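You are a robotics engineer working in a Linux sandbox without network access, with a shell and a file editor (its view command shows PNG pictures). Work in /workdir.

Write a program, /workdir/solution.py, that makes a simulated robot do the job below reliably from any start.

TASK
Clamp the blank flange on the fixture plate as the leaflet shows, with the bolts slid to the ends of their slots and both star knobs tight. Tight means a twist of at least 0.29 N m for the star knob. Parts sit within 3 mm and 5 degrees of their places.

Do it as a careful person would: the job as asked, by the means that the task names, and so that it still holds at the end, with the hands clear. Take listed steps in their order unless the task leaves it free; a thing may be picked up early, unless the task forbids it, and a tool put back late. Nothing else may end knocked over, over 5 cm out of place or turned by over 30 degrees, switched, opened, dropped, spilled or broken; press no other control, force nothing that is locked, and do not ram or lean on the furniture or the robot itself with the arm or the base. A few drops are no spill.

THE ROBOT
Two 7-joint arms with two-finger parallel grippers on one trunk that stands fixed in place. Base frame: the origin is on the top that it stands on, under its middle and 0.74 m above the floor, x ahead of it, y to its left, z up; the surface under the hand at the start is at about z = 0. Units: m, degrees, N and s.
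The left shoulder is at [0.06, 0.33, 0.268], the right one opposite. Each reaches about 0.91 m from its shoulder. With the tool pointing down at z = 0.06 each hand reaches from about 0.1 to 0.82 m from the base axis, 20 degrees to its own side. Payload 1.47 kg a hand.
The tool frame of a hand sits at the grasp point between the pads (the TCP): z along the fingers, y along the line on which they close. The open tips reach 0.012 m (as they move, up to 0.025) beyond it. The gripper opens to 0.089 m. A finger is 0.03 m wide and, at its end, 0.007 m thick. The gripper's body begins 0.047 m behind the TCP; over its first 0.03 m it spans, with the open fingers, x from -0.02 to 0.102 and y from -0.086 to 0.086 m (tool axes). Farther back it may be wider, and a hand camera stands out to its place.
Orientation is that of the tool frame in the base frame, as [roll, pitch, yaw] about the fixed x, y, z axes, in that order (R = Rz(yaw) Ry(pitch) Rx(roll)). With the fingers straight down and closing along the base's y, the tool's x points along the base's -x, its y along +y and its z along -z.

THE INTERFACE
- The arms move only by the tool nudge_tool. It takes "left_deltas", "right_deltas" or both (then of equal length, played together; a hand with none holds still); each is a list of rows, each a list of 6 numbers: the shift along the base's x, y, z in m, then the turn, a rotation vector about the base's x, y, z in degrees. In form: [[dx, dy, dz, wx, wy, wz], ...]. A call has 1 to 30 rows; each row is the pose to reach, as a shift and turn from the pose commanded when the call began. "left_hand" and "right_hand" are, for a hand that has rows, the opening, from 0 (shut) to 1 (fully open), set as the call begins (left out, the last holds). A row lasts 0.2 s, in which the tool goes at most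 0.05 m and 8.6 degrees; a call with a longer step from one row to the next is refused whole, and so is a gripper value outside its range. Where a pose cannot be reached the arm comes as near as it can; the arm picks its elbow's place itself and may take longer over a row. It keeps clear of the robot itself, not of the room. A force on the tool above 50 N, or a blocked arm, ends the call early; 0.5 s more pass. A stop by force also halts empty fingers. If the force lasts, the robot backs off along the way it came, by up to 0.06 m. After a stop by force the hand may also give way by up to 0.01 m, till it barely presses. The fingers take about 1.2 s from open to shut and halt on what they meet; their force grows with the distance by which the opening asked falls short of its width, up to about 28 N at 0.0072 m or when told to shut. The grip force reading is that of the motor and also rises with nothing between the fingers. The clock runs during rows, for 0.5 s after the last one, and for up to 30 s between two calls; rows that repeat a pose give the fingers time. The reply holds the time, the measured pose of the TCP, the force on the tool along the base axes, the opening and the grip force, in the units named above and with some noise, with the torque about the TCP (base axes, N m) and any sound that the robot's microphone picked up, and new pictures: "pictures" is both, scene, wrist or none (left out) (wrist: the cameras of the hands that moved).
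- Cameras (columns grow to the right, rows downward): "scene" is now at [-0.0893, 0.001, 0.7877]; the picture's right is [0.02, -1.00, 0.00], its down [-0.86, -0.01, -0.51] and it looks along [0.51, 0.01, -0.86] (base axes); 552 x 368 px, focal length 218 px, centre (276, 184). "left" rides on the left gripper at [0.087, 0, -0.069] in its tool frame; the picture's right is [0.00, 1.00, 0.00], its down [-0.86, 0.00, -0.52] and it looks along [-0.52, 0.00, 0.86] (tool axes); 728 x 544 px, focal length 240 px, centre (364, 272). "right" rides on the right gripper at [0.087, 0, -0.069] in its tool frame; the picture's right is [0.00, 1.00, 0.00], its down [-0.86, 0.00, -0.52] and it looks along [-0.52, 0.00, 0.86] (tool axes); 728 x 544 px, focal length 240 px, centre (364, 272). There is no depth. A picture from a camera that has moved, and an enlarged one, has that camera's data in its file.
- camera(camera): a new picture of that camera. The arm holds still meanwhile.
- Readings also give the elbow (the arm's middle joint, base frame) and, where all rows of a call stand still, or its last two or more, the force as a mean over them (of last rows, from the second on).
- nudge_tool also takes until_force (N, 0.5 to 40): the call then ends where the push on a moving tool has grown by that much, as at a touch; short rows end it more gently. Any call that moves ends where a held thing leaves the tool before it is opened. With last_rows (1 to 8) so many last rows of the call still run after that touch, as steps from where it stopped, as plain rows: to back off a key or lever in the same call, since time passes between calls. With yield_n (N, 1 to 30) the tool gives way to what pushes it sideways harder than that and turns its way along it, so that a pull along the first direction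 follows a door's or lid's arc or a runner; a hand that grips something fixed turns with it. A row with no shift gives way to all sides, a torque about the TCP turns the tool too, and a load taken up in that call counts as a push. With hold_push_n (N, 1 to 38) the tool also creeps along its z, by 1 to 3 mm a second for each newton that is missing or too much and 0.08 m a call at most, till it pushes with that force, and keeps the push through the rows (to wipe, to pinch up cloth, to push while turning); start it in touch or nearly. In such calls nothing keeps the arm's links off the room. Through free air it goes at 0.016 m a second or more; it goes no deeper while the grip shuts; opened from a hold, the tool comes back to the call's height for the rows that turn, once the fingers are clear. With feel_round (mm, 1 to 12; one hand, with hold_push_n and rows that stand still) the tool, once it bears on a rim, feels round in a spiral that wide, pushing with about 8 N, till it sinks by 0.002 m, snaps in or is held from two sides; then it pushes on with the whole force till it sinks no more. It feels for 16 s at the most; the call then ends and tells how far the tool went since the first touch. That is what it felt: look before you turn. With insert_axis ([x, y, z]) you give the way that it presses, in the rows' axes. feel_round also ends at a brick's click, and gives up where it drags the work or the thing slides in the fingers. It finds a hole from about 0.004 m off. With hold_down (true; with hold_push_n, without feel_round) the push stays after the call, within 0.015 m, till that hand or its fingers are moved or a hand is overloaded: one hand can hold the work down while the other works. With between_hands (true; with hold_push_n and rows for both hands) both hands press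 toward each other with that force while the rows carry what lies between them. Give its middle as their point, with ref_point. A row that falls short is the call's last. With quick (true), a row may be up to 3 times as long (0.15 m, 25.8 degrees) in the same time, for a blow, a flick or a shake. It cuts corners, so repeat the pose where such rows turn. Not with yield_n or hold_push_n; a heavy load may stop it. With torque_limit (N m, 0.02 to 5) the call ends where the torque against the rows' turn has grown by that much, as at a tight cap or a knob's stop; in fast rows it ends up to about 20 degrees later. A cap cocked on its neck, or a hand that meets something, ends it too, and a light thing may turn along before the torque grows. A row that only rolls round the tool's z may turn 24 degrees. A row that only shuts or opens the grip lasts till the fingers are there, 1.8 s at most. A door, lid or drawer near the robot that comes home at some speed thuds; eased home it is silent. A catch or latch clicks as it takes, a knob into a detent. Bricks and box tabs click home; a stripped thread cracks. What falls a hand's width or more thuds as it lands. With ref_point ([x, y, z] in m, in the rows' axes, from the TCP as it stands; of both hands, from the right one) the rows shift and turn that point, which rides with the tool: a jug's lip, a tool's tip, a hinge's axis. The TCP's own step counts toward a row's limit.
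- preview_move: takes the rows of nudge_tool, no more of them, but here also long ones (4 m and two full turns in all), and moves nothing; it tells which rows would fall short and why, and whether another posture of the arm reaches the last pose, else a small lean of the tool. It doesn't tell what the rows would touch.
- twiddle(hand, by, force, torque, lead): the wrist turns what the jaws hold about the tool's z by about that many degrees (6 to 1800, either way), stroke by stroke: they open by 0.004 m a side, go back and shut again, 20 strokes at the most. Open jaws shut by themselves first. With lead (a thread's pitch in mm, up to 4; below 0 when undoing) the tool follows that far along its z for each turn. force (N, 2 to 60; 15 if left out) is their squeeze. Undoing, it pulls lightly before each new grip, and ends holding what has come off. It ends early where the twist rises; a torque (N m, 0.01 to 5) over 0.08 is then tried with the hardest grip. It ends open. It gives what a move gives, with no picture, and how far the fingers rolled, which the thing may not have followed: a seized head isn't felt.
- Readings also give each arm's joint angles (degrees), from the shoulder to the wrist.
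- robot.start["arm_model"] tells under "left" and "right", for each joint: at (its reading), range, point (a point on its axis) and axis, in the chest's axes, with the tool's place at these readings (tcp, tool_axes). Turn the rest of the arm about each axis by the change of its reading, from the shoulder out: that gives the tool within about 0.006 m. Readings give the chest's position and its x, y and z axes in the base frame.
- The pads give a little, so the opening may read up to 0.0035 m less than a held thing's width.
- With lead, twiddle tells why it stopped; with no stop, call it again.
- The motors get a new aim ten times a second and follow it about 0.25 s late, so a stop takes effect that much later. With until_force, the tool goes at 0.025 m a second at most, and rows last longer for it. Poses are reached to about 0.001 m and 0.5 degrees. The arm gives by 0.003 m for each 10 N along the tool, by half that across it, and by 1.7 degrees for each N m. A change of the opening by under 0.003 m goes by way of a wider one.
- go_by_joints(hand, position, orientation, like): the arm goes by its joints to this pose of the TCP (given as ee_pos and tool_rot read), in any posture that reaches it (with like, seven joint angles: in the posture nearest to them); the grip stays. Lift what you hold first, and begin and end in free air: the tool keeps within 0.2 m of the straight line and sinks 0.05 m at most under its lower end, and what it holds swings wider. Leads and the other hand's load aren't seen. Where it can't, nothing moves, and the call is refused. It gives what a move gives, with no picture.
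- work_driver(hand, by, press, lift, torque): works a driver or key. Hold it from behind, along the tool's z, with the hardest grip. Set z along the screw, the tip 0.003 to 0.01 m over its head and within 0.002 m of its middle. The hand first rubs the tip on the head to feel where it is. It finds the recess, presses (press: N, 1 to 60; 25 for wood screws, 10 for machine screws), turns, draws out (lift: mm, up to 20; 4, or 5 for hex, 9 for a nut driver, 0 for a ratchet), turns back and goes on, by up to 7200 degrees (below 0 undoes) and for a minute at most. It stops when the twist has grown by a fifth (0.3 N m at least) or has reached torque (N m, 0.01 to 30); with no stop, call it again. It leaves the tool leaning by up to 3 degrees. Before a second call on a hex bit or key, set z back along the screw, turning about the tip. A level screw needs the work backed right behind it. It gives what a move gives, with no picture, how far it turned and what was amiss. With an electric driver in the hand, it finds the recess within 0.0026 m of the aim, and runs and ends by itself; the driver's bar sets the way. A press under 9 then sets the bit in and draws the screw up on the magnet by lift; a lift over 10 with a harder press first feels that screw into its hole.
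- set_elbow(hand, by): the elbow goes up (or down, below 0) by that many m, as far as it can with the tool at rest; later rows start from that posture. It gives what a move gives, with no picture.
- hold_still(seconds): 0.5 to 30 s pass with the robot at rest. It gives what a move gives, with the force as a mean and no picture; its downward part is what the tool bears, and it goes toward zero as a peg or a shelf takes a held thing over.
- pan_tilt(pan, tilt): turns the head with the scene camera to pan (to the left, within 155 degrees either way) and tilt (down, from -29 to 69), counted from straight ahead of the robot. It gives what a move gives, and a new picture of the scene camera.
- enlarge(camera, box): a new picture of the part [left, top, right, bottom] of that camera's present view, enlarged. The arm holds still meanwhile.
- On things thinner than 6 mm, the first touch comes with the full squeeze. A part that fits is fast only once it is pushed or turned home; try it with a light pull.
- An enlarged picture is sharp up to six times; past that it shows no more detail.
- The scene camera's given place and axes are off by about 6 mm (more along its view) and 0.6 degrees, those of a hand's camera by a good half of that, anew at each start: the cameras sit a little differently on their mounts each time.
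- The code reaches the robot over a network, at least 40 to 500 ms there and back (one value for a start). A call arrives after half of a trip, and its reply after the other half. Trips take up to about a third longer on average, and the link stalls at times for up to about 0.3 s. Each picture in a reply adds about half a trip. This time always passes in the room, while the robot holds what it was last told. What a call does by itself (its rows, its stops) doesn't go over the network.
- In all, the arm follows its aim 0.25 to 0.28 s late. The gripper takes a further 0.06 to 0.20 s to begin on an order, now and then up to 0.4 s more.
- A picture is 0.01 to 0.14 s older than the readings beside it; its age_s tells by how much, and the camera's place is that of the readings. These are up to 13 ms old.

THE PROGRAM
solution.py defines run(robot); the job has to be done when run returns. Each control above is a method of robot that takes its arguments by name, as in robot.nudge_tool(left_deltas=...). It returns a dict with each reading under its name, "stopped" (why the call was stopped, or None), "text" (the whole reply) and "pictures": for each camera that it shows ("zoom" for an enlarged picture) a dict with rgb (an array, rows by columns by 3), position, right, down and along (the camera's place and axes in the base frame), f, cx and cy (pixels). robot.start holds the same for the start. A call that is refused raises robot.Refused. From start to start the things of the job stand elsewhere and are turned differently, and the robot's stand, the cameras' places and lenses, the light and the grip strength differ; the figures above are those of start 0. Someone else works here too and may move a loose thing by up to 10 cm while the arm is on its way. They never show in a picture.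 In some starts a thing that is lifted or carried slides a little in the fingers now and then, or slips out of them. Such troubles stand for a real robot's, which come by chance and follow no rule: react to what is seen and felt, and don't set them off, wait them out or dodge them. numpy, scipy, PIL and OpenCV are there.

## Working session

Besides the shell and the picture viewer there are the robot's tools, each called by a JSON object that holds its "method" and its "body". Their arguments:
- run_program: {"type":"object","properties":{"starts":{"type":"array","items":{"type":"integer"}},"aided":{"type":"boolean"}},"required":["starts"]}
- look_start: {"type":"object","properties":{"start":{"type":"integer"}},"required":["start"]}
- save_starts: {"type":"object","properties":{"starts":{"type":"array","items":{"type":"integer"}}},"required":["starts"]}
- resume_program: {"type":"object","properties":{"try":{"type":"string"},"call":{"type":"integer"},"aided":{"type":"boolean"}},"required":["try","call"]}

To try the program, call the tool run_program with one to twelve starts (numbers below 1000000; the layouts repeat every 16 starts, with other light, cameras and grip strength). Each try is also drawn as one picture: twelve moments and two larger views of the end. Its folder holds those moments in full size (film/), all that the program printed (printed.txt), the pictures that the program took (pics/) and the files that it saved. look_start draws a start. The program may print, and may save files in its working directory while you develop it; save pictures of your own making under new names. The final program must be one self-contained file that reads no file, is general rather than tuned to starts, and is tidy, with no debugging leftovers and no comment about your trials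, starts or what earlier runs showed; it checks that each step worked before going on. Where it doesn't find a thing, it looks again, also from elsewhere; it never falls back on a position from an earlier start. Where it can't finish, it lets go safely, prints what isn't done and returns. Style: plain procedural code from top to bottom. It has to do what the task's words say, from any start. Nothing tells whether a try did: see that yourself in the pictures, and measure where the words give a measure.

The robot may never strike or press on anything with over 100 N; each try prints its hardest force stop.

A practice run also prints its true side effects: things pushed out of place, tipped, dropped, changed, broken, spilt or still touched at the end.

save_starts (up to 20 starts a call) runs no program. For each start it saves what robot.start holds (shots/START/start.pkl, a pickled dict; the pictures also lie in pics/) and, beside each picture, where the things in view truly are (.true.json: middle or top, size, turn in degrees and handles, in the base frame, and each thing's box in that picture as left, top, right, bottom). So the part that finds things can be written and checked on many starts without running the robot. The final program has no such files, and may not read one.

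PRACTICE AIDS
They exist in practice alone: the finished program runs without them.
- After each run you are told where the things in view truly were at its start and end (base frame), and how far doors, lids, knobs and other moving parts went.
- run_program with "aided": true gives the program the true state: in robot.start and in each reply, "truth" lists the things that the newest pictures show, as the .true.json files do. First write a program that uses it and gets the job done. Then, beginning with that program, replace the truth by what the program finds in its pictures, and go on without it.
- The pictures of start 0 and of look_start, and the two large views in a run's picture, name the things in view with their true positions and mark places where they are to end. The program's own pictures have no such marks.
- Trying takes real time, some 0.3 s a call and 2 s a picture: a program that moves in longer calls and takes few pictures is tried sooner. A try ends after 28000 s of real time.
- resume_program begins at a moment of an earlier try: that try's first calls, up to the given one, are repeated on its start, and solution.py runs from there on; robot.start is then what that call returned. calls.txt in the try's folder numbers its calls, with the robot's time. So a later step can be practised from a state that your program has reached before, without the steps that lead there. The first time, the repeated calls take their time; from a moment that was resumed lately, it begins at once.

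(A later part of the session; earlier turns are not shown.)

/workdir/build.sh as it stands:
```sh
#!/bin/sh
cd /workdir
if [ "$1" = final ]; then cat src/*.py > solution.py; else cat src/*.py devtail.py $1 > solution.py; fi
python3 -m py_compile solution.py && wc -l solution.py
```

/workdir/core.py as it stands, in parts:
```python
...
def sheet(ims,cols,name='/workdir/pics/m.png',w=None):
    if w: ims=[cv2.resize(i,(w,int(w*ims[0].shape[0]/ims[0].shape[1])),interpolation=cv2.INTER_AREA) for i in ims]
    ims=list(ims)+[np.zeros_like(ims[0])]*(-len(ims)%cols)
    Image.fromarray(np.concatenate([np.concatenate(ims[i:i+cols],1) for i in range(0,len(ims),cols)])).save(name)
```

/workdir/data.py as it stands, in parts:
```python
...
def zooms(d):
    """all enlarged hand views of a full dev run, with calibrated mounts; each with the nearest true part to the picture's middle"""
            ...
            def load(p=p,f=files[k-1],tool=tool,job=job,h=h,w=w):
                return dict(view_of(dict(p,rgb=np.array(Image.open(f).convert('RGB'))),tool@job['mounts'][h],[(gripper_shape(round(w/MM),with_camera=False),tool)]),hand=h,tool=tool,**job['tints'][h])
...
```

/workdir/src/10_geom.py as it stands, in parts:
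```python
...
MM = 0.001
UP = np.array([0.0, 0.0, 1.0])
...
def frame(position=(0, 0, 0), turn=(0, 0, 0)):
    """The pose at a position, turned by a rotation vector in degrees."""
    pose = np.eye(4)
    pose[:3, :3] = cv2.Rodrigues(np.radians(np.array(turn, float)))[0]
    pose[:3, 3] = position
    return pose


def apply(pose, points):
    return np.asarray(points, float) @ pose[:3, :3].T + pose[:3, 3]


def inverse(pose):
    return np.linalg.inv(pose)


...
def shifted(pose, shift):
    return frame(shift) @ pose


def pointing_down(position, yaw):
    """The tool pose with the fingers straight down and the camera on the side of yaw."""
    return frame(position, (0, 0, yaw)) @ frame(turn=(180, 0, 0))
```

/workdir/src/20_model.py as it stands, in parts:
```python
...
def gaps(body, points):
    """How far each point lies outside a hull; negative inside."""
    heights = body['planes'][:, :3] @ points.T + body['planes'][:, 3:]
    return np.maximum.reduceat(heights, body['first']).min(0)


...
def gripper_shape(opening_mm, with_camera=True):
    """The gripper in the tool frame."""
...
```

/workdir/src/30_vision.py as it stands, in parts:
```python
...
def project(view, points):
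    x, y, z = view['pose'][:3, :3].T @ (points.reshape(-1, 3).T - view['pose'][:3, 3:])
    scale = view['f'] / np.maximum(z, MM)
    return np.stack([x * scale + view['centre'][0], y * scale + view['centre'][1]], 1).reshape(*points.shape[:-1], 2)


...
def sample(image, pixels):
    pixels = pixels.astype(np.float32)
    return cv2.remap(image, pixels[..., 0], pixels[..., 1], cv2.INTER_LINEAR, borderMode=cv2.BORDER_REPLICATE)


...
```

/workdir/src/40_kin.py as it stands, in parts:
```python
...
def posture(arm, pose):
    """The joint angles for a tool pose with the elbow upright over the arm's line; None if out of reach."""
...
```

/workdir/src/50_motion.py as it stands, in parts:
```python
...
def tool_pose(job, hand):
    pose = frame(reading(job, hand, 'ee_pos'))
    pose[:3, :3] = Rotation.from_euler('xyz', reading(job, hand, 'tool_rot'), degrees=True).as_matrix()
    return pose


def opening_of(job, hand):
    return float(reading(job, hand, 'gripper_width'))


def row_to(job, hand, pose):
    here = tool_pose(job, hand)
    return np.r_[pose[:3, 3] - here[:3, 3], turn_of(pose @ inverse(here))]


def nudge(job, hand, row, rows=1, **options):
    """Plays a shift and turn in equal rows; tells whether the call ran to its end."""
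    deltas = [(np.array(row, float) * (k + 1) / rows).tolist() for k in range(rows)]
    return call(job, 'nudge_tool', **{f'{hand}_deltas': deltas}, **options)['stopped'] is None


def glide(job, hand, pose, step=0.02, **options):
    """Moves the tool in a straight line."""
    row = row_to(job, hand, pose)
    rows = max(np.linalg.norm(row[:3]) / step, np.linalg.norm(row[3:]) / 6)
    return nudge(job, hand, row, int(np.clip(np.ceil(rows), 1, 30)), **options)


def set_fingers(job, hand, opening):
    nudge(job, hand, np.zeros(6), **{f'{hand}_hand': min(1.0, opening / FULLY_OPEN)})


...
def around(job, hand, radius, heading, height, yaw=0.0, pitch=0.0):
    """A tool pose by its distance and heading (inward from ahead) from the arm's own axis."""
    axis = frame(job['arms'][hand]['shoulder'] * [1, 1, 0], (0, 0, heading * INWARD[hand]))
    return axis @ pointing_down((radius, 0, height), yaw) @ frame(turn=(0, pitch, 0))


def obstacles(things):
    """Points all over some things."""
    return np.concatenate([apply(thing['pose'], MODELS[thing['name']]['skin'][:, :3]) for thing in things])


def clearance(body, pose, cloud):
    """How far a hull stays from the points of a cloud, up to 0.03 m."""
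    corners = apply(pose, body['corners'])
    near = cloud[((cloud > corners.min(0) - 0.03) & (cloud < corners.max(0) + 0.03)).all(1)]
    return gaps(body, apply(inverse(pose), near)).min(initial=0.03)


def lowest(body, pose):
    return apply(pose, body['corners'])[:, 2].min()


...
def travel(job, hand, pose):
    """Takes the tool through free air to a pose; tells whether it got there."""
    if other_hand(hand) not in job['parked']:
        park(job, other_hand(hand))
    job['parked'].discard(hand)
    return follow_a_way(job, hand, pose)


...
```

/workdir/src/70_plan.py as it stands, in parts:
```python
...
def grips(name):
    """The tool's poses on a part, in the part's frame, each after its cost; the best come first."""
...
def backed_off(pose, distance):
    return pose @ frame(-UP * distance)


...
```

```bash
cd /workdir; for d in runs/019_start270 runs/019_start261; do echo "#### $d"; cut -c1-240 $d/debug.txt; done;  echo "#### 259"; cut -c1-400 runs/019_start259/debug.txt | tail -32
```

```text
#### runs/019_start270
[47] calibrate [0.3403 0.0704] 0.04 score 0.58
[47] detect holder(0.265,0.370,0) 1.27 flange(0.509,0.380,0) 1.18 knob(0.197,-0.137,0) 1.14 plug(0.174,0.095,0) 1.09 strap(0.381,-0.175,0) 1.03 strap(0.125,-0.002,0) 1.00 knob(0.507,-0.290,0) 0.92 post(0.407,0.475,0) 1.07 washer(0.212,-0.06
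[47] ===== bolt 1 t 82.5
[47] plan_step right cost 0.5 relay False at [ 0.4092 -0.2618 -0.    ] pitch 0 yaw 75
[51] confirm 1.35 moved [ 0.1 -0.2 -0. ] err [-0.6 -0.  -0. ] yaw 0.3 tilt 0.0/0
[56] take width 0.0118
[60] measure_hold change [-0.  -0.2  1.5] [-0.   0.1  0.1] err [-0.9 -0.6 -0.8] yaw -0.1 tilt 0.0/0
[61] push_to left [ 0.2 -0.3  0.6] F [ 0.  -0.1 -1.5] 
[62] push_to left [ -0.4  -0.9 -24.1] F [-0.2  0.4 -0.5] stop
[63]    stop nudge_tool {'hold_push_n': 8, 'feel_round': 4, 'insert_axis': [0, 0, -1]} None []
[64]    stop nudge_tool {'hold_push_n': 8, 'feel_round': 4, 'insert_axis': [0, 0, -1]} None []
[67] measure_hold change [ 7.1 -0.1  0.3] [-0.   6.1  0. ] err [-0.3 -0.6 -7.1] yaw 1.3 tilt 6.2/14
[69] measure_hold change [ 0.1 -0.1 -0. ] [0.  0.1 0.2] err [-0.4 -1.3 -6.8] yaw 1.0 tilt 0.2/8
[70] push_to left [-0.8 -0.3 -0. ] F [-0.5 -0.1 -1. ] 
[71] push_to left [ -0.    1.  -17.1] F [-0.2  0.1  0.7] stop
[72]    stop nudge_tool {'hold_push_n': 8, 'feel_round': 4, 'insert_axis': [0, 0, -1]} None []
[73]    stop nudge_tool {'hold_push_n': 8, 'feel_round': 4, 'insert_axis': [0, 0, -1]} None []
[76] measure_hold change [ 6.4 -0.1 -1.5] [-0.   6.1  0.1] err [ 0.1  0.8 -9.7] yaw 1.0 tilt 5.9/20
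[78] measure_hold change [-0.1  0.1 -2. ] [-0.  -0.   0.3] err [ 0.1  0.3 -7.5] yaw 1.7 tilt 0.2/14
[79] push_to left [-0.5  0.2 -0.1] F [-0.7  0.  -0.6] 
[80] push_to left [ -0.7   0.1 -16. ] F [-1.1  0.4 -0.7] stop
[81]    stop nudge_tool {'hold_push_n': 8, 'feel_round': 4, 'insert_axis': [0, 0, -1]} None []
[82]    stop nudge_tool {'hold_push_n': 8, 'feel_round': 4, 'insert_axis': [0, 0, -1]} None []
[83] lower raises Trouble the bolt does not go into its place
[83] fit_part raises Trouble the bolt does not go into its place
#### runs/019_start261
[46] calibrate [0.3401 0.0705] 0.08 score 0.58
[46] detect flange(0.443,0.402,0) 1.15 holder(0.264,0.370,0) 1.08 strap(0.273,-0.181,0) 1.05 knob(0.395,-0.301,0) 1.01 strap(0.293,-0.420,0) 0.95 knob(0.495,-0.239,0) 0.79 plug(0.097,0.226,0) 0.79 post(0.327,0.468,0) 1.11 post(0.440,0.122,0
[46] ===== bolt 1 t 71.5
[46] plan_step right cost 0.5 relay False at [ 0.4136 -0.1419  0.    ] pitch 0 yaw 75
[50] confirm 1.27 moved [-0.3  0.5 -0. ] err [ 0.2 -0.4  0. ] yaw -0.0 tilt 0.0/0
[55] take width 0.0116
[59] measure_hold change [-0.1  0.1  0. ] [-0.  -0.  -0.1] err [ 0.4 -0.6 -0.5] yaw 0.2 tilt 0.1/0
[60] push_to left [ 0.4  0.  -1. ] F [-0.9  0.3 -0.3] 
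[61] push_to left [ 0.1 -0.5 -3. ] F [0.3 0.  0. ] stop
[61] lower off [-0.1  0.5 -0. ]
[62] push_to left [ 0.3  0.5 -0. ] F [ 0.5 -0.1  0. ] 
[63] nudge row [26.  0.  0.] at [298.  156.4  87.5] F [-0.5  0.7 -0.5] free True
[64] nudge row [26.   0.1 -0.1] at [324.7 157.3  87.2] F [ 0.1 -0.1  0.1] free True
[65] nudge row [20.8  0.   0. ] at [341.8 157.6  87.3] F [-4.3 -0.7  1.7] free True
[68] check_seat [ 0.1 -0.1 -0. ] score 0.52 err [-0.   0.3  0. ] yaw -1.2 tilt 0.0/0
[68] ===== bolt -1 t 132.8
[68] plan_step right cost 0.6 relay False at [ 0.1885  0.1    -0.    ] pitch 0 yaw 75
[72] confirm 1.17 moved [ 0.8 -0.4 -0. ] err [ 0.3 -0.4 -0. ] yaw -0.2 tilt 0.0/0
[77] take width 0.0115
[81] measure_hold change [0.3 0.1 1. ] [-0.   0.4  0.1] err [ 0.5 -0.   0.2] yaw 0.1 tilt 0.4/1
[82] push_to left [ 0.  -0.4 -0.3] F [ 0.4  0.5 -1.1] 
[83] push_to left [ -0.5  -0.8 -25.2] F [ 0.3 -0.5  0.2] stop
[84]    stop nudge_tool {'hold_push_n': 8, 'feel_round': 4, 'insert_axis': [0, 0, -1]} None []
[84] lower off [-2.4 -1.  -0.7]
[85] push_to left [2.  0.3 0.5] F [-1.2  0.1  6.4] 
[86] nudge row [26.   0.1  1.9] at [295.2 -16.5  87.3] F [-1.6  0.4  3.5] free True
[87] nudge row [26.   0.1  1.1] at [321.4 -16.8  87.4] F [-1.6  2.8  2.3] free True
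[88] nudge row [24.3  0.5  0.7] at [341.5 -16.7  87.4] F [-1.9  1.   1.1] free False
[91] check_seat [-0.1 -1.1  0. ] score 0.61 err [ 0.1 -0.6 -0. ] yaw 0.3 tilt 0.0/0
[91] ===== post 1 t 179.8
[91] plan_step left cost 0.9 relay False at [0.3274 0.4681 0.    ] pitch 0 yaw -45
[96] confirm 1.51 moved [ 0.5  0.  -0. ] err [-0.1  0.1 -0.3] yaw 0.0 tilt 0.0/0
[101] take width 0.0234
[101] lower raises Trouble there is no way for the post
[101] fit_part raises Trouble there is no way for the post
#### 259
[216] measure_hold change [-0.1 -0.   0.5] [-0.  -0.1 -0.3] err [-0.2 -0.4 -0.8] yaw 0.3 tilt 0.3/0
[217] push_to left [-0.1  1.1 -0.5] F [-0.1 -0.4 -2.7] 
[218] push_to left [-0.2 -0.  -2.9] F [ 0.6  0.3 -1.3] stop
[218] lower off [ 0.2  0.  -0.1]
[221] check_seat [ 0.4  0.5 -0. ] score 0.70 err [-0.4 -0.2 -0. ] yaw 0.1 tilt 0.0/0
[221] ===== washer 1 t 405.8
[221] plan_step left cost 2.5 relay False at [ 0.1949 -0.199   0.    ] pitch 0 yaw -90
[225]    REFUSED go_by_joints left [ 0.195 -0.189  0.244] [ 75.  12.   0.  99.   0.  69. -15.] it found no way there; nothing moved
[226]    REFUSED go_by_joints left [ 0.195 -0.189  0.244] [ 75.  12.   0.  99.   0.  69. -15.] it found no way there; nothing moved
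[230] confirm 1.40 moved [-0.7 -0.3  0. ] err [-0.8 -0.3  0. ] yaw -0.2 tilt 0.0/0
[235] take width 0.0281
[238] measure_hold change [-0.   0.   0.9] [ 0. -0.  0.] err [-0.3  0.  -1.2] yaw -0.0 tilt 0.0/0
[239] push_to left [-0.1 -0.3 -0.5] F [ 0.1 -0.6  0.4] 
[240] push_to left [ 0.4 -0.1 -2.3] F [-0.1  0.8  1.2] stop
[240] lower off [-0.4  0.1 -0.7]
[243] check_seat [-0.4 -0.5  0. ] score 0.89 err [-0.3  0.3  0. ] yaw 0.2 tilt 0.0/0
[243] ===== washer -1 t 444.1
[243] plan_step right cost 15.0 relay False at [ 0.1534 -0.3376 -0.    ] pitch 30 yaw 90
[248]    preview right hand would fall short: row 2 (row 2: the arm would meet the robot's body; short by 0.024 m and 0.0 degrees; no clear posture reaches the last pose from here)
[248] take raises Trouble the right arm does not reach the washer
[248] plan_step right cost 15.1 relay False at [ 0.1534 -0.3376 -0.    ] pitch 30 yaw 75
[251]    preview right hand would fall short: row 2 (row 2: the arm would meet the robot's body; short by 0.026 m and 0.0 degrees; no clear posture reaches the last pose from here)
[251] take raises Trouble the right arm does not reach the washer
[251] plan_step right cost 16.0 relay False at [ 0.1534 -0.3376 -0.    ] pitch 30 yaw 75
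[254]    preview right hand would fall short: row 1, 2 (row 1: the arm would meet the robot's body; short by 0.006 m and 0.0 degrees; no clear posture reaches the last pose from here)
[254] take raises Trouble the right arm does not reach the washer
[254] plan_step raises Trouble there is no way to grip the washer
[254] plan_step raises Trouble there is no way to grip the washer
[254] plan_step raises Trouble there is no way to grip the washer
[254] plan_step raises Trouble there is no way to grip the washer
[254] plan_step raises Trouble there is no way to grip the washer
[254] fit_part raises Trouble the washer is not in its place
```

```bash
cd /workdir && for s in 257 259 260 263; do echo "#### $s"; grep -v -e push_to -e 'nudge row' -e 'take width' -e 'lower off' runs/019_start$s/debug.txt | sed -e 's/stopped in row.*hand)//' -e 's/; the commanded pose.*//' | awk '!/=====/' | cut -c1-130 | grep -v -E 'plan_step (left|right) cost [01]\.' | grep -v -E 'confirm 1\.[0-9]+ moved \[ ?-?[01]\.[0-9 ]? +-?[01]\.' | grep -v -E 'measure_hold change \[ ?-?0\.[0-9]? +-?0\.[0-9]? +-?0\.[0-9 ]?\] \[ ?-?0\.[0-9]? +-?0\.'; done
```

```text
#### 257
[46] calibrate [0.29   0.0696] -0.06 score 0.59
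[46] detect holder(0.215,0.370,0) 1.18 strap(0.092,0.018,0) 1.01 plug(0.208,0.253,0) 1.01 flange(0.092,0.166,0) 1.00 strap(0.343,-
[68] check_seat [-0.1  0.1 -0. ] score 0.46 err [-0.  -0.3 -0. ] yaw 0.4 tilt 0.0/0
[93] check_seat [-0.2  0.8 -0. ] score 0.61 err [-0.2  0.4  0. ] yaw 1.1 tilt 0.0/0
[108]    stop nudge_tool {'hold_push_n': 8, 'feel_round': 4, 'insert_axis': [0, 0, -1]} : it sank and bears again, or is held from
[111] check_seat [ 0.1 -0.1 -0. ] score 0.86 err [ 0.3 -0.4 -0.4] yaw -0.3 tilt 0.0/0
[124] measure_hold change [-1.4 -0.1 -0.1] [-0.  -2.9 -0. ] err [-0.2  0.  -0.3] yaw 0.1 tilt 2.9/0
[127]    stop nudge_tool {'hold_push_n': 8, 'feel_round': 4, 'insert_axis': [0, 0, -1]} : it sank and bears again, or is held from
[130] check_seat [ 0.5  0.1 -0. ] score 0.81 err [ 0.4 -0.2 -0.3] yaw 0.5 tilt 0.0/0
[130] plan_step left cost 4.5 relay False at [0.2085 0.2526 0.    ] pitch 20 yaw -45
[148]    stop nudge_tool {'hold_push_n': 8, 'feel_round': 4, 'insert_axis': [0, 0, -1]} : it sank and bears again, or is held from
[151] check_seat [-0.1  0.5 -0. ] score 0.92 err [-0.1  0.2 -0. ] yaw 0.3 tilt 0.0/0
[151] plan_step left cost 4.8 relay False at [0.0916 0.1663 0.    ] pitch 20 yaw -45
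[169] check_seat [-0.1 -0.  -0. ] score 0.75 err [-0.1 -0.4 -0. ] yaw 0.2 tilt 0.0/0
[188] check_seat [-0.4 -0.  -0. ] score 0.70 err [-0.3  0.1 -0. ] yaw -0.2 tilt 0.0/0
[188] plan_step left cost 13.6 relay False at [0.0917 0.0184 0.    ] pitch 30 yaw -90
[204]    stop nudge_tool {'hold_push_n': 8, 'feel_round': 4, 'insert_axis': [0, 0, -1]} None []
[207] check_seat [-2.   0.9  0. ] score 0.65 err [-0.   0.1  0. ] yaw -0.1 tilt 0.0/0
[225] check_seat [ 1.  -0.3  0. ] score 0.91 err [ 0.1  0.3 -0. ] yaw -0.3 tilt 0.0/0
[225] plan_step right cost 6.2 relay False at [ 0.1793 -0.1981 -0.    ] pitch 10 yaw 105
[241]    stop nudge_tool {'hold_push_n': 8, 'feel_round': 4, 'insert_axis': [0, 0, -1]} : it sank and bears again, or is held from
[244] check_seat [-2.7  1.6  0. ] score 0.80 err [0.2 0.2 0. ] yaw -0.1 tilt 0.0/0
[244] plan_step left cost 3.2 relay False at [ 0.2455 -0.2964  0.    ] pitch 0 yaw -30
[247]    REFUSED go_by_joints left [ 0.24  -0.267  0.321] [ 73.  34.   0.  54.  -0.  92. -17.] it found no way there; nothing move
[248]    REFUSED go_by_joints left [ 0.24  -0.267  0.321] [ 73.  34.   0.  54.  -0.  92. -17.] it found no way there; nothing move
[251]    REFUSED go_by_joints left [ 0.245 -0.286  0.146] [ 73.  39.   0.  76.   0.  66. -17.] it found no way there; nothing move
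[252]    REFUSED go_by_joints left [ 0.245 -0.286  0.1  ] [ 73.  41.   0.  79.   0.  60. -17.] it found no way there; nothing move
[253]    REFUSED go_by_joints left [ 0.245 -0.286  0.1  ] [ 73.  41.   0.  79.   0.  60. -17.] it found no way there; nothing move
[254]    REFUSED go_by_joints left [ 0.245 -0.286  0.116] [ 73.  40.   0.  78.   0.  62. -17.] it found no way there; nothing move
[255]    REFUSED go_by_joints left [ 0.245 -0.286  0.116] [ 73.  40.   0.  78.   0.  62. -17.] it found no way there; nothing move
[256]    REFUSED go_by_joints left [ 0.245 -0.286  0.1  ] [ 73.  41.   0.  79.   0.  60. -17.] it found no way there; nothing move
[257]    REFUSED go_by_joints left [ 0.245 -0.286  0.146] [ 73.  39.   0.  76.   0.  66. -17.] it found no way there; nothing move
[258]    REFUSED go_by_joints left [ 0.245 -0.286  0.146] [ 73.  39.   0.  76.   0.  66. -17.] it found no way there; nothing move
[260]    REFUSED go_by_joints left [ 0.245 -0.286  0.1  ] [ 73.  41.   0.  79.   0.  60. -17.] it found no way there; nothing move
[261]    REFUSED go_by_joints left [ 0.245 -0.286  0.1  ] [ 73.  41.   0.  79.   0.  60. -17.] it found no way there; nothing move
[262]    REFUSED go_by_joints left [ 0.245 -0.286  0.1  ] [ 73.  41.   0.  79.   0.  60. -17.] it found no way there; nothing move
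[263]    REFUSED go_by_joints left [ 0.245 -0.286  0.116] [ 73.  40.   0.  78.   0.  62. -17.] it found no way there; nothing move
[264]    REFUSED go_by_joints left [ 0.245 -0.286  0.116] [ 73.  40.   0.  78.   0.  62. -17.] it found no way there; nothing move
[265]    REFUSED go_by_joints left [ 0.245 -0.286  0.1  ] [ 73.  41.   0.  79.   0.  60. -17.] it found no way there; nothing move
[266]    REFUSED go_by_joints left [ 0.245 -0.286  0.146] [ 73.  39.   0.  76.   0.  66. -17.] it found no way there; nothing move
[267]    REFUSED go_by_joints left [ 0.245 -0.286  0.146] [ 73.  39.   0.  76.   0.  66. -17.] it found no way there; nothing move
[268]    REFUSED go_by_joints left [ 0.245 -0.286  0.1  ] [ 73.  41.   0.  79.   0.  60. -17.] it found no way there; nothing move
[269]    REFUSED go_by_joints left [ 0.245 -0.286  0.181] [ 73.  37.   0.  72.  -0.  71. -17.] it found no way there; nothing move
[270]    REFUSED go_by_joints left [ 0.245 -0.286  0.181] [ 73.  37.   0.  72.  -0.  71. -17.] it found no way there; nothing move
[272]    REFUSED go_by_joints left [ 0.245 -0.286  0.1  ] [ 73.  41.   0.  79.   0.  60. -17.] it found no way there; nothing move
[272] take raises Trouble the left arm does not reach the knob
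[272] plan_step left cost 3.0 relay False at [ 0.2455 -0.2964  0.    ] pitch 0 yaw -30
[284] measure_hold change [-1.4 -0.   1.1] [-0.   0.  -0.3] err [-0.2  0.6 -1.2] yaw -0.8 tilt 0.3/0
[287]    stop nudge_tool {'torque_limit': 0.12} : the torque grew by the amount asked
[381]    stop nudge_tool {'torque_limit': 0.12} : the torque grew by the amount asked
[398] screw_tight z 0.0762 M [-0.03 -0.06  0.44]
[401] check_seat [-0.5  0.4 -0. ] score 0.81 err [-0.4  0.1 -0.3] yaw 0.2 tilt 0.0/0
[401] plan_step right cost 4.2 relay False at [ 0.2373 -0.4583  0.    ] pitch 0 yaw 90
[414] measure_hold change [-1.5 -0.1  0.6] [-0.   0.2 -0.2] err [-0.2 -0.2 -0.7] yaw -0.2 tilt 0.2/0
[417]    stop nudge_tool {'hold_push_n': 8, 'feel_round': 4, 'insert_axis': [0, 0, -1]} None []
[418]    stop nudge_tool {'torque_limit': 0.12} : the torque grew by the amount asked
[500]    stop nudge_tool {'torque_limit': 0.12} : the torque grew by the amount asked
[509] screw_tight z 0.0741 M [-0.04 -0.03  0.43]
[512] check_seat [-0.7  0.3 -0. ] score 0.80 err [-0.7 -0.  -0.3] yaw 0.0 tilt 0.0/0
#### 259
[48] calibrate [ 0.3401 -0.0302] 0.04 score 0.60
[48] detect holder(0.265,0.270,0) 1.21 flange(0.402,0.215,0) 1.13 strap(0.227,-0.340,0) 0.96 knob(0.345,-0.271,0) 0.92 strap(0.377
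[70] check_seat [-0.6 -0.3 -0. ] score 0.53 err [-0.5 -0.5  0. ] yaw 0.0 tilt 0.0/0
[89]    stop nudge_tool {'hold_push_n': 8, 'feel_round': 4, 'insert_axis': [0, 0, -1]} None []
[90]    stop nudge_tool {'hold_push_n': 8, 'feel_round': 4, 'insert_axis': [0, 0, -1]} None []
[93] measure_hold change [ 8.4 -0.1 -4.7] [ 0.   8.9 -0.4] err [-0.6 -0.4  0.2] yaw -3.9 tilt 8.8/10
[104] check_seat [-0.2 -0.2 -0. ] score 0.56 err [ 0.  -0.4 -0. ] yaw -1.5 tilt 0.0/0
[121]    stop nudge_tool {'hold_push_n': 8, 'feel_round': 4, 'insert_axis': [0, 0, -1]} : it sank and bears again, or is held from
[124] check_seat [ 0.6 -0.  -0. ] score 0.88 err [ 0.6 -0.2 -0.3] yaw -0.2 tilt 0.0/0
[143] check_seat [ 0.2 -0.  -0. ] score 0.80 err [ 0.4 -0.3 -0.4] yaw 0.0 tilt 0.0/0
[143] plan_step left cost 4.9 relay False at [0.1547 0.2317 0.    ] pitch 20 yaw -45
[160]    stop nudge_tool {'hold_push_n': 8, 'feel_round': 4, 'insert_axis': [0, 0, -1]} : it sank and bears again, or is held from
[163] check_seat [-0.4  0.5 -0. ] score 0.91 err [-0.3  0.3 -0. ] yaw -0.4 tilt 0.0/0
[178] measure_hold change [ 0.7 -0.1  1.1] [-0.  -0.1 -0.1] err [ 0.5 -0.1 -0.5] yaw 0.2 tilt 0.0/0
[183] check_seat [ 0.1  0.  -0. ] score 0.78 err [ 0.2 -0.2 -0. ] yaw 0.0 tilt 0.0/0
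[202] check_seat [ 0.4  0.8 -0. ] score 0.61 err [ 0.4  0.1 -0. ] yaw 0.1 tilt 0.0/0
[202] plan_step right cost 8.9 relay False at [ 0.2266 -0.3398 -0.    ] pitch 30 yaw 90
[221] check_seat [ 0.4  0.5 -0. ] score 0.70 err [-0.4 -0.2 -0. ] yaw 0.1 tilt 0.0/0
[221] plan_step left cost 2.5 relay False at [ 0.1949 -0.199   0.    ] pitch 0 yaw -90
[225]    REFUSED go_by_joints left [ 0.195 -0.189  0.244] [ 75.  12.   0.  99.   0.  69. -15.] it found no way there; nothing move
[226]    REFUSED go_by_joints left [ 0.195 -0.189  0.244] [ 75.  12.   0.  99.   0.  69. -15.] it found no way there; nothing move
[243] check_seat [-0.4 -0.5  0. ] score 0.89 err [-0.3  0.3  0. ] yaw 0.2 tilt 0.0/0
[243] plan_step right cost 15.0 relay False at [ 0.1534 -0.3376 -0.    ] pitch 30 yaw 90
[248]    preview right hand would fall short: row 2 (row 2: the arm would meet the robot's body; short by 0.024 m and 0.0 degrees;
[248] take raises Trouble the right arm does not reach the washer
[248] plan_step right cost 15.1 relay False at [ 0.1534 -0.3376 -0.    ] pitch 30 yaw 75
[251]    preview right hand would fall short: row 2 (row 2: the arm would meet the robot's body; short by 0.026 m and 0.0 degrees;
[251] take raises Trouble the right arm does not reach the washer
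[251] plan_step right cost 16.0 relay False at [ 0.1534 -0.3376 -0.    ] pitch 30 yaw 75
[254]    preview right hand would fall short: row 1, 2 (row 1: the arm would meet the robot's body; short by 0.006 m and 0.0 degre
[254] take raises Trouble the right arm does not reach the washer
[254] plan_step raises Trouble there is no way to grip the washer
[254] plan_step raises Trouble there is no way to grip the washer
[254] plan_step raises Trouble there is no way to grip the washer
[254] plan_step raises Trouble there is no way to grip the washer
[254] plan_step raises Trouble there is no way to grip the washer
[254] fit_part raises Trouble the washer is not in its place
#### 260
[47] calibrate [0.3401 0.17  ] -0.05 score 0.57
[47] detect holder(0.265,0.470,0) 1.10 knob(0.150,-0.056,0) 1.09 strap(0.180,0.063,0) 1.04 flange(0.561,0.491,0) 0.95 knob(0.230,-
[76] check_seat [-0.5  0.4 -0. ] score 0.53 err [-0.3 -0.5 -0. ] yaw -0.3 tilt 0.0/0
[89] measure_hold change [ 0.7 -0.3  1.1] [0.  0.1 0. ] err [-0.1 -0.3  0.2] yaw 0.8 tilt 0.0/0
[98] check_seat [-0.5 -0.7 -0. ] score 0.60 err [-0.5  0.3  0. ] yaw 0.3 tilt 0.0/0
[109]    stop go_by_joints {'hand': 'left'} stopped (left hand): the held thing left the tool
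[109] lower raises Lost post
[116] detect post(0.345,0.415,0) 1.24
[129] measure_hold change [-1.9  0.  -0.1] [ 0.  -2.8  0. ] err [-0.6 -1.2 -0.7] yaw -0.1 tilt 3.0/0
[132]    stop nudge_tool {'hold_push_n': 8, 'feel_round': 4, 'insert_axis': [0, 0, -1]} : it sank and bears again, or is held from
[135] check_seat [-0.2 -0.  -0. ] score 0.86 err [-0.   0.  -0.4] yaw -0.5 tilt 0.0/0
[135] plan_step left cost 12.0 relay False at [0.0929 0.4077 0.    ] pitch 30 yaw -90
[139]    preview left hand would fall short: row 2 (row 2: the arm would meet the robot's body; short by 0.012 m and 0.0 degrees; 
[139] take raises Trouble the left arm does not reach the post
[139] plan_step left cost 12.1 relay False at [0.0929 0.4077 0.    ] pitch 45 yaw -90
[142]    preview left hand would fall short: row 2 (row 2: the arm would meet the robot's body; short by 0.017 m and 0.0 degrees; 
[142] take raises Trouble the left arm does not reach the post
[142] plan_step left cost 12.1 relay False at [0.0929 0.4077 0.    ] pitch 30 yaw -45
[146] confirm 0.77 moved [-0.4 -0.2 -0. ] err [-0.5 -0.5 -0.3] yaw 0.1 tilt 0.0/0
[160] check_seat [-0.1 -0.   0. ] score 0.68 err [-0.1  0.  -0.3] yaw 0.1 tilt 0.0/0
[160] plan_step left cost 4.9 relay False at [0.163 0.25  0.   ] pitch 30 yaw -0
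[166] confirm 0.99 moved [-0.5  1.1  0. ] err [-0.5  1.1  0. ] yaw -0.4 tilt 0.0/0
[178]    stop nudge_tool {'hold_push_n': 8, 'feel_round': 4, 'insert_axis': [0, 0, -1]} : it sank and bears again, or is held from
[181] check_seat [-0.7 -0.1 -0. ] score 0.85 err [-0.6 -0.  -0. ] yaw -0.1 tilt 0.0/0
[201] check_seat [ 0.4 -0.1 -0. ] score 0.70 err [ 0.5 -0.1 -0. ] yaw -0.4 tilt 0.0/0
[219] check_seat [ 0.3 -0.  -0. ] score 0.66 err [ 0.5 -0.5 -0. ] yaw -0.0 tilt 0.0/0
[237] check_seat [ 0.7  0.2 -0. ] score 0.64 err [-0.3 -0.2  0. ] yaw -0.1 tilt 0.0/0
[249] measure_hold change [-0.   0.1  2.5] [ 0. -0. -0.] err [-0.6  0.7  0.3] yaw -0.1 tilt 0.1/1
[254] check_seat [0.5 0.2 0. ] score 0.88 err [ 0.7  0.3 -0. ] yaw 0.1 tilt 0.0/0
[264] take raises Lost washer
[265]    stop nudge_tool {'right_hand': 1.0} : the held thing left the tool
[273] detect washer(0.285,-0.235,0) 1.24
[292] check_seat [0.2 0.2 0. ] score 0.89 err [0.2 0.2 0. ] yaw 0.2 tilt 0.0/0
[304] measure_hold change [-0.5 -0.   1. ] [-0.  -0.1 -0. ] err [-1.3  0.7 -1.4] yaw 0.1 tilt 0.2/0
[367]    stop nudge_tool {'torque_limit': 0.12} : the torque grew by the amount asked
[378] screw_tight z 0.0756 M [-0.02 -0.01  0.48]
[381] check_seat [-0.7 -0.  -0. ] score 0.76 err [ 0.4  0.  -0.3] yaw 0.3 tilt 0.0/0
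[393] measure_hold change [ 1.4 -0.   0. ] [ 0.  3. -0.] err [0.3 0.4 0.3] yaw -0.1 tilt 2.9/1
[441]    stop nudge_tool {'torque_limit': 0.12} : the torque grew by the amount asked
[455] screw_tight z 0.0764 M [-0.01  0.01  0.51]
[458] check_seat [-0.3 -0.1 -0. ] score 0.80 err [-0.3 -0.1 -0.3] yaw 0.0 tilt 0.0/0
#### 263
[46] calibrate [ 0.3403 -0.2296] 0.10 score 0.58
[46] detect holder(0.264,0.070,0) 1.29 flange(0.437,0.151,0) 1.12 strap(0.330,-0.517,0) 1.06 plug(0.101,0.090,0) 0.95 strap(0.277,
[68] check_seat [ 0.  -0.3 -0. ] score 0.52 err [0.2 0.1 0. ] yaw -0.8 tilt 0.0/0
[68] plan_step right cost 4.3 relay False at [ 0.1869 -0.2687 -0.    ] pitch 30 yaw -75
[90] check_seat [-0.6 -0.7 -0. ] score 0.46 err [-0.2 -0.3 -0. ] yaw -0.4 tilt 0.0/0
[95] confirm raises Lost post
[95] take raises Lost post
[103] detect post(0.186,-0.080,0) 1.33
[116] measure_hold change [-1.   0.2  1. ] [ 0.  0. -0.] err [ 0.1 -1.3 -1.5] yaw 0.1 tilt 0.1/0
[119]    stop nudge_tool {'hold_push_n': 8, 'feel_round': 4, 'insert_axis': [0, 0, -1]} None []
[122] check_seat [ 0.   0.1 -0. ] score 0.93 err [ 0.1  0.5 -0.3] yaw -0.0 tilt 0.0/0
[122] plan_step right cost 2.4 relay False at [ 0.0884 -0.1065  0.    ] pitch 0 yaw -45
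[136] measure_hold change [-0.2  0.2  4.4] [ 0.  -0.1  0. ] err [ 0.1  0.2 -0.5] yaw -0.0 tilt 0.2/0
[141]    stop nudge_tool {'hold_push_n': 8, 'feel_round': 4, 'insert_axis': [0, 0, -1]} : it sank and bears again, or is held from
[144] check_seat [ 0.1 -0.7 -0. ] score 0.87 err [ 0.6 -0.2 -0.4] yaw -0.3 tilt 0.0/0
[161]    stop nudge_tool {'hold_push_n': 8, 'feel_round': 4, 'insert_axis': [0, 0, -1]} : it sank and bears again, or is held from
[164] check_seat [-0.1 -0.8  0. ] score 0.95 err [ 0.1 -0.3 -0. ] yaw -0.0 tilt 0.0/0
[182] check_seat [-0.2 -0.1 -0. ] score 0.76 err [ 0.1  0.3 -0. ] yaw -0.2 tilt 0.0/0
[200] check_seat [ 0.5  0.3 -0. ] score 0.67 err [-0.3  0.2  0. ] yaw 0.4 tilt 0.0/0
[218] check_seat [0.7 0.1 0. ] score 0.70 err [ 0.2  0.  -0. ] yaw 0.2 tilt 0.0/0
[236] check_seat [ 0.5 -0.   0. ] score 0.92 err [0.6 0.4 0. ] yaw -0.1 tilt 0.0/0
[236] plan_step right cost 3.8 relay False at [ 0.2438 -0.4533 -0.    ] pitch 0 yaw 90
[249] measure_hold change [-0.1  0.2  2.9] [0. 0. 0.] err [ 0.  -0.5 -0.5] yaw -0.1 tilt 0.1/0
[254] check_seat [0.1 0.  0. ] score 0.93 err [ 0.5 -0.5 -0. ] yaw 0.1 tilt 0.0/0
[266] measure_hold change [0.1 0.2 8.5] [ 0.  -0.2 -0.1] err [-0.9 -0.4 -1.6] yaw -0.6 tilt 0.2/0
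[316]    stop nudge_tool {'torque_limit': 0.12} : the torque grew by the amount asked
[326] screw_tight z 0.0745 M [ 0.09 -0.05  0.46]
[329] check_seat [-0.5 -0.5 -0. ] score 0.78 err [ 0.6 -0.1 -0.2] yaw 0.4 tilt 0.0/0
[329] plan_step right cost 3.9 relay True at [ 0.1078 -0.4733 -0.    ] pitch 20 yaw -60
[359] measure_hold change [0.8 0.1 2. ] [-0.   3.1  0. ] err [0.6 0.5 0.8] yaw 0.1 tilt 3.0/0
[424]    stop nudge_tool {'torque_limit': 0.12} : the torque grew by the amount asked
[435] screw_tight z 0.0771 M [0.03 0.04 0.48]
[438] check_seat [-0.8 -0.3 -0. ] score 0.81 err [-0.4  0.1 -0.3] yaw -0.3 tilt 0.0/0
```

```bash
cd /workdir && cat > exp1.py <<'E'

def run(robot):
    import re
    snap = pickle.load(open('/workdir/runs/019_start259/snap.pkl', 'rb'))
    job = pickle.loads(snap[-1][2]); job.update(robot=robot, now=dict(robot.start))
    hand = 'right'
    set_fingers(job, hand, 0.042)
    print(travel(job, hand, around(job, hand, 0.25, 0, 0.16, 0, 0)))
    for heading in (0,):
      for lean in (0, 15, 30, 45, 60, 75):
        line = []
        for yaw in (0, 30, 60, 90, 120, 150, 180):
            # lean: the hand's body leans away from the column (fingers point toward it)
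            def at(r, z):
                return frame(job['arms'][hand]['shoulder'] * [1, 1, 0], (0, 0, heading)) @ frame((r, 0, z), (0, lean, 0)) @ pointing_down((0, 0, 0), yaw)
            rows = [row_to(job, hand, p).tolist() for p in (at(0.25, 0.1), at(0.25, 0.02), at(0.04, 0.02))]
            t = robot.preview_move(right_deltas=rows)['text']
            m = re.search(r'short by ([\d.]+) m and ([\d.]+)', t)
            line.append(f"{0.04 + float(m.group(1)):.3f}/{float(m.group(2)):.0f}{'' if 'row 3 (row 3' in t and 'short: row 3' in t else '*'}{'' if 'body' in t else '?'}" if m else 'ok')
        print('lean', lean, line)
    print(t)
    # fine motion
    for r, h in ((0.33, 30), (0.45, 55)):
        for gain in (1.0, 0.6):
            goal = around(job, hand, r, h, 0.19, 30)
            travel(job, hand, shifted(goal, (0.03, 0.02, 0.04))); travel(job, hand, goal)
            tip = lambda g: ((apply(tool_pose(job, hand), (0, 0, 0.05)) - apply(g, (0, 0, 0.05))) * 1000).round(1)
            print('joints', tip(goal))
            goal = shifted(goal, UP * -0.006)
            glide(job, hand, goal, step=0.003); print(' down', tip(goal))
            for k in range(5):
                nudge(job, hand, row_to(job, hand, goal) * gain); print(' fix', gain, tip(goal))
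            for k in range(4):
                goal = shifted(goal, UP * -0.003)
                nudge(job, hand, [0, 0, -0.003, 0, 0, 0], until_force=5); print(' on', tip(goal))
E
./build.sh exp1.py; sed -n 244,250p runs/019_start259/calls.txt
```

```text
1499 solution.py
244 455.9 s go_by_joints
245 456.9 s go_by_joints
246 457.0 s preview_move
247 461.5 s nudge_tool
248 462.5 s go_by_joints
249 462.7 s preview_move
250 467.7 s nudge_tool
```

{"method": "resume_program", "body": {"try": "019_start259", "call": 247}}

```text
start 259: the program ran to its end; ended at 521 s after 94 calls; force stops 0; side effects: none; picture: runs/020_start259/film.png
truly, at the start (base frame, m): centring plug middle [0.155, 0.232, 0.023], turned -92.0 degrees; blank flange middle [0.402, 0.215, 0.016], turned -177.0 degrees; heel post middle [0.333, 0.379, 0.02], turned -75.0 degrees; slot bolt middle [0.106, -0.088, 0.039], turned -41.0 degrees; clamp strap middle [0.377, -0.437, 0.007], turned 45.0 degrees; thick washer middle [0.153, -0.338, 0.004], turned 96.0 degrees; heel post middle [0.163, 0.084, 0.02], turned -61.0 degrees; slot bolt middle [0.34, -0.35, 0.039], turned 41.0 degrees; clamp strap middle [0.226, -0.34, 0.007], turned 95.0 degrees; thick washer middle [0.195, -0.199, 0.004], turned -44.0 degrees; star knob middle [0.345, -0.271, 0.015], turned -93.0 degrees; leaflet middle [0.544, -0.087, 0.133], turned -87.0 degrees; pin holder middle [0.265, 0.27, 0.011], turned -90.0 degrees
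truly, at the end (base frame, m): centring plug middle [0.34, -0.03, 0.043], turned -94.0 degrees; blank flange middle [0.34, -0.03, 0.06], turned 151.0 degrees; heel post middle [0.28, 0.116, 0.05], turned -115.0 degrees; slot bolt middle [0.272, -0.147, 0.04], turned 4.0 degrees; clamp strap middle [0.342, 0.067, 0.058], turned 91.0 degrees; thick washer middle [0.153, -0.338, 0.004], turned 96.0 degrees; heel post middle [0.34, -0.158, 0.042], turned -61.0 degrees; slot bolt middle [0.339, 0.09, 0.04], turned -180.0 degrees; clamp strap middle [0.34, -0.125, 0.061], turned -90.0 degrees; thick washer middle [0.339, 0.057, 0.07], turned -43.0 degrees; star knob middle [0.151, -0.426, 0.015], turned 51.0 degrees; star knob middle [0.345, -0.271, 0.015], turned -93.0 degrees; leaflet middle [0.544, -0.087, 0.133], turned -87.0 degrees; pin holder middle [0.265, 0.27, 0.011], turned -90.0 degrees
True
lean 0 ['0.197/0', '0.197/0', '0.176/0?', '0.177/0?', '0.197/0', '0.177/0?', '0.207/0']
lean 15 ['0.113/0?', '0.113/0?', '0.128/0', '0.142/0', '0.126/0', '0.128/0', '0.177/0']
lean 30 ['0.091/0', '0.106/0', '0.115/0', '0.121/0', '0.115/0', '0.107/0', '0.134/0']
lean 45 ['0.090/0', '0.108/0', '0.118/0', '0.122/0', '0.117/0', '0.109/0', '0.096/0']
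lean 60 ['0.091/0', '0.115/0', '0.123/0', '0.120/0', '0.121/0', '0.117/0', '0.094/0']
lean 75 ['0.101/0', '0.114/0', '0.118/0', '0.116/0', '0.115/0', '0.113/0', '0.105/0']
right hand would fall short: row 3 (row 3: the arm would meet the robot's body; short by 0.065 m and 0.0 degrees; no clear posture reaches the last pose from here)
joints [0.5 0.4 0.7]
 down [-1.  -0.5 -1.1]
 fix 1.0 [ 0.4 -0.5  0.4]
 fix 1.0 [0.8 0.6 0.5]
 fix 1.0 [-0.5  0.8 -0.7]
 fix 1.0 [ 0.8 -0.6  0.8]
 fix 1.0 [-0.6 -0.7 -0.7]
 on [-0.1 -0.4 -1.3]
 on [-1.3 -0.3 -0.9]
 on [-1.2 -0.6 -0.5]
 on [-1.1 -0.4 -0.2]
joints [0.2 0.6 0.3]
 down [-0.4 -0.8 -0.1]
 fix 0.6 [ 0.7  0.3 -0.4]
 fix 0.6 [-0.2 -0.9  0.5]
 fix 0.6 [0.2 0.  0.2]
 fix 0.6 [ 0.  -0.   0.2]
 fix 0.6 [-0.3  0.3 -0.8]
 on [ 0.1  0.4 -0.2]
 on [ 0.4  0.4 -0.5]
 on [ 0.2  1.4 -0.6]
 on [ 0.6  0.5 -1. ]
joints [ 0.3 -0.   0.7]
 down [ 0.2  0.7 -0.1]
 fix 1.0 [0.2 0.7 0. ]
 fix 1.0 [ 0.5 -0.4 -0.1]
 fix 1.0 [-0.6 -0.1  0. ]
 fix 1.0 [-0.4 -1.2  0. ]
 fix 1.0 [ 0.7  0.9 -1.3]
 on [ 0.3  0.8 -0.5]
 on [0.2 0.7 0.6]
 on [ 0.5  0.9 -0.1]
 on [-0.7  0.5 -0.8]
joints [-0.1  0.6 -0.1]
 down [0.7 0.1 1.1]
 fix 0.6 [ 0.2 -0.  -0.7]
 fix 0.6 [-1.1 -0.4  0.5]
 fix 0.6 [ 0.4 -0.1 -0.6]
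 fix 0.6 [ 0.2 -0.1 -0.6]
 fix 0.6 [ 0.4 -0.   0.4]
 on [ 0.2 -0.1  0.1]
 on [ 0.9 -0.7  1.2]
 on [-0.   0.3  0.6]
 on [-0.  -0.   0.2]
```

```bash
cd /workdir && export OMP_NUM_THREADS=1 && cat > t25.py <<'E'
from data import *
job=pickle.loads(pickle.load(open('runs/019_start259/snap.pkl','rb'))[-1][2]);hand='right'
R={0:[.197,.197,.176,.177,.197,.177,.207],15:[.113,.113,.128,.142,.126,.128,.177],30:[.091,.106,.115,.121,.115,.107,.134],45:[.09,.108,.118,.122,.117,.109,.096],60:[.091,.115,.123,.12,.121,.117,.094],75:[.101,.114,.118,.116,.115,.113,.105]}
cloud=obstacles(job['body']);body=gripper_shape(42)
for lean,rs in R.items():
    out=[]
    for yaw,r in zip(range(0,181,30),rs):
        p=frame(job['arms'][hand]['shoulder'] * [1, 1, 0]) @ frame((r, 0, 0.02), (0, lean, 0)) @ pointing_down((0, 0, 0), yaw)
        a=posture(job['arms'][hand],p)
        out.append('%.3f %s'%(gaps(body,apply(inverse(p),cloud)).min(),'None' if a is None else a[[1,3,5,6]].round().astype(int)))
    print(lean,out)
print(job['arms'][hand]['limits'].T)
log=pickle.load(open('runs/019_start259/log.pkl','rb'))
now={}
for n,(name,kw,r) in enumerate(log):
    now.update(r)
    if n in(247,250,253):
        T=tool_pose(dict(now=now),hand);print(n,T[:3,3],'x',T[:3,0],'z',T[:3,2],opening_of(dict(now=now),hand))
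part=[t for t in job['things'] if t['name']=='washer' and t['pose'][2,3]<0.01][0];print(part['pose'][:3,3])
here=obstacles(job['things'])
for cost,g in grips('washer'):
    p=part['pose']@g
    if abs(p[1,0])<0.2 and p[0,2]<-0.2:
        print(round(cost,1),'x',p[:3,0].round(2),'z',p[:3,2].round(2),'tcp',p[:3,3],'low %.4f'%lowest(body,p),'room %.4f own %.3f'%(clearance(body,shifted(p,UP*.004),here),clearance(body,p,cloud)),[None if (a:=posture(job['arms'][hand],backed_off(p,d))) is None else a[[1,3,5,6]].round() for d in (0,0.06)]) if lowest(body,p)>0.0018 else 0
E
python3 t25.py
```

```text
0 ['0.075 None', '0.054 None', '0.041 None', '0.048 None', '0.053 None', '0.023 None', '0.040 None']
15 ['0.026 None', '0.016 None', '0.019 None', '0.037 None', '0.018 None', '0.006 None', '0.028 None']
30 ['0.005 None', '0.007 [-16 175  51 -30]', '0.010 [-14 174  51 -60]', '0.018 [-13 172  51 -90]', '0.010 [ -14  174   51 -120]', '0.008 [ -16  175   51 -150]', '0.014 None']
45 ['0.003 [  0 166  59   0]', '0.012 [  2 163  60 -30]', '0.019 [  4 161  61 -60]', '0.022 [  4 160  61 -90]', '0.018 [   4  161   61 -120]', '0.012 [   2  162   60 -150]', '0.005 None']
60 ['0.005 [ 16 154  70   0]', '0.024 [ 19 149  72 -30]', '0.029 [ 20 148  73 -60]', '0.028 [ 19 148  72 -90]', '0.027 [  19  148   72 -120]', '0.025 [  19  149   72 -150]', '0.007 None']
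75 ['0.015 [ 32 141  82   0]', '0.026 [ 33 138  84 -30]', '0.030 [ 34 137  84 -60]', '0.028 [ 33 138  84 -90]', '0.027 [  33  138   84 -120]', '0.025 [  33  138   84 -150]', '0.017 None']
[[-175. -116. -175.   -3. -175.  -95. -175.]
 [ 175.  118.  175.  181.  175.  178.  175.]]
247 [ 0.1866 -0.3372  0.0823] x [ 0.8652 -0.     -0.5015] z [-0.5015  0.0035 -0.8651] 0.0431
250 [ 0.185  -0.3464  0.0822] x [ 0.8369 -0.2227 -0.5   ] z [-0.4823  0.1319 -0.866 ] 0.0431
253 [ 0.185  -0.3293  0.0825] x [ 0.8366  0.2273 -0.4985] z [-0.481  -0.1307 -0.8669] 0.0431
[ 0.1534 -0.3376 -0.    ]
5.4 x [ 0.94 -0.   -0.34] z [-0.34  0.   -0.94] tcp [ 0.1519 -0.3376  0.0307] low 0.0029 room 0.0061 own 0.007 [None, None]
5.4 x [-0.94  0.    0.34] z [-0.34  0.   -0.94] tcp [ 0.1519 -0.3376  0.0307] low 0.0029 room -0.0113 own -0.009 [None, None]
6.7 x [ 0.87 -0.   -0.5 ] z [-0.5   0.   -0.87] tcp [ 0.1563 -0.3376  0.0305] low 0.0021 room 0.0074 own 0.007 [array([-22., 177.,  55.,  -1.]), array([-28., 169.,  69.,  -1.])]
6.7 x [-0.87  0.    0.5 ] z [-0.5   0.   -0.87] tcp [ 0.1563 -0.3376  0.0305] low 0.0021 room -0.0175 own -0.014 [None, None]
```

```bash
cd /workdir && export OMP_NUM_THREADS=1 && cat > t26.py <<'E'
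from data import *
Z=[z for d in ['runs/019_start270','runs/019_start261','runs/019_start260'] for z in zooms(d) if z['kind']=='seat' and z['name']=='bolt']
ims=[]
for z in Z[:3]:
    v=z['load']();P=z['job']['plate']['pose'];s=z['side']
    xs,ys=np.meshgrid(np.arange(-95,25,0.1),np.arange(87+20,87-20,-0.1)*s)
    pts=apply(P,np.dstack([xs,ys,0*xs+34])*MM);im=np.clip(sample(v['image'],project(v,pts))**2*1.5,0,255).astype(np.uint8)
    for x in range(-90,25,10): cv2.line(im,((x+95)*10,0),((x+95)*10,25),(0,255,0));cv2.putText(im,str(x),((x+95)*10,40),0,0.5,(0,255,0))
    for y in (-12.7,-6.5,0,6.5,12.7): cv2.line(im,(0,int(200-y*10)),(60,int(200-y*10)),(0,255,0))
    ims.append(im)
sheet(ims,1)
E
python3 t26.py
```

```text
(no output)
```

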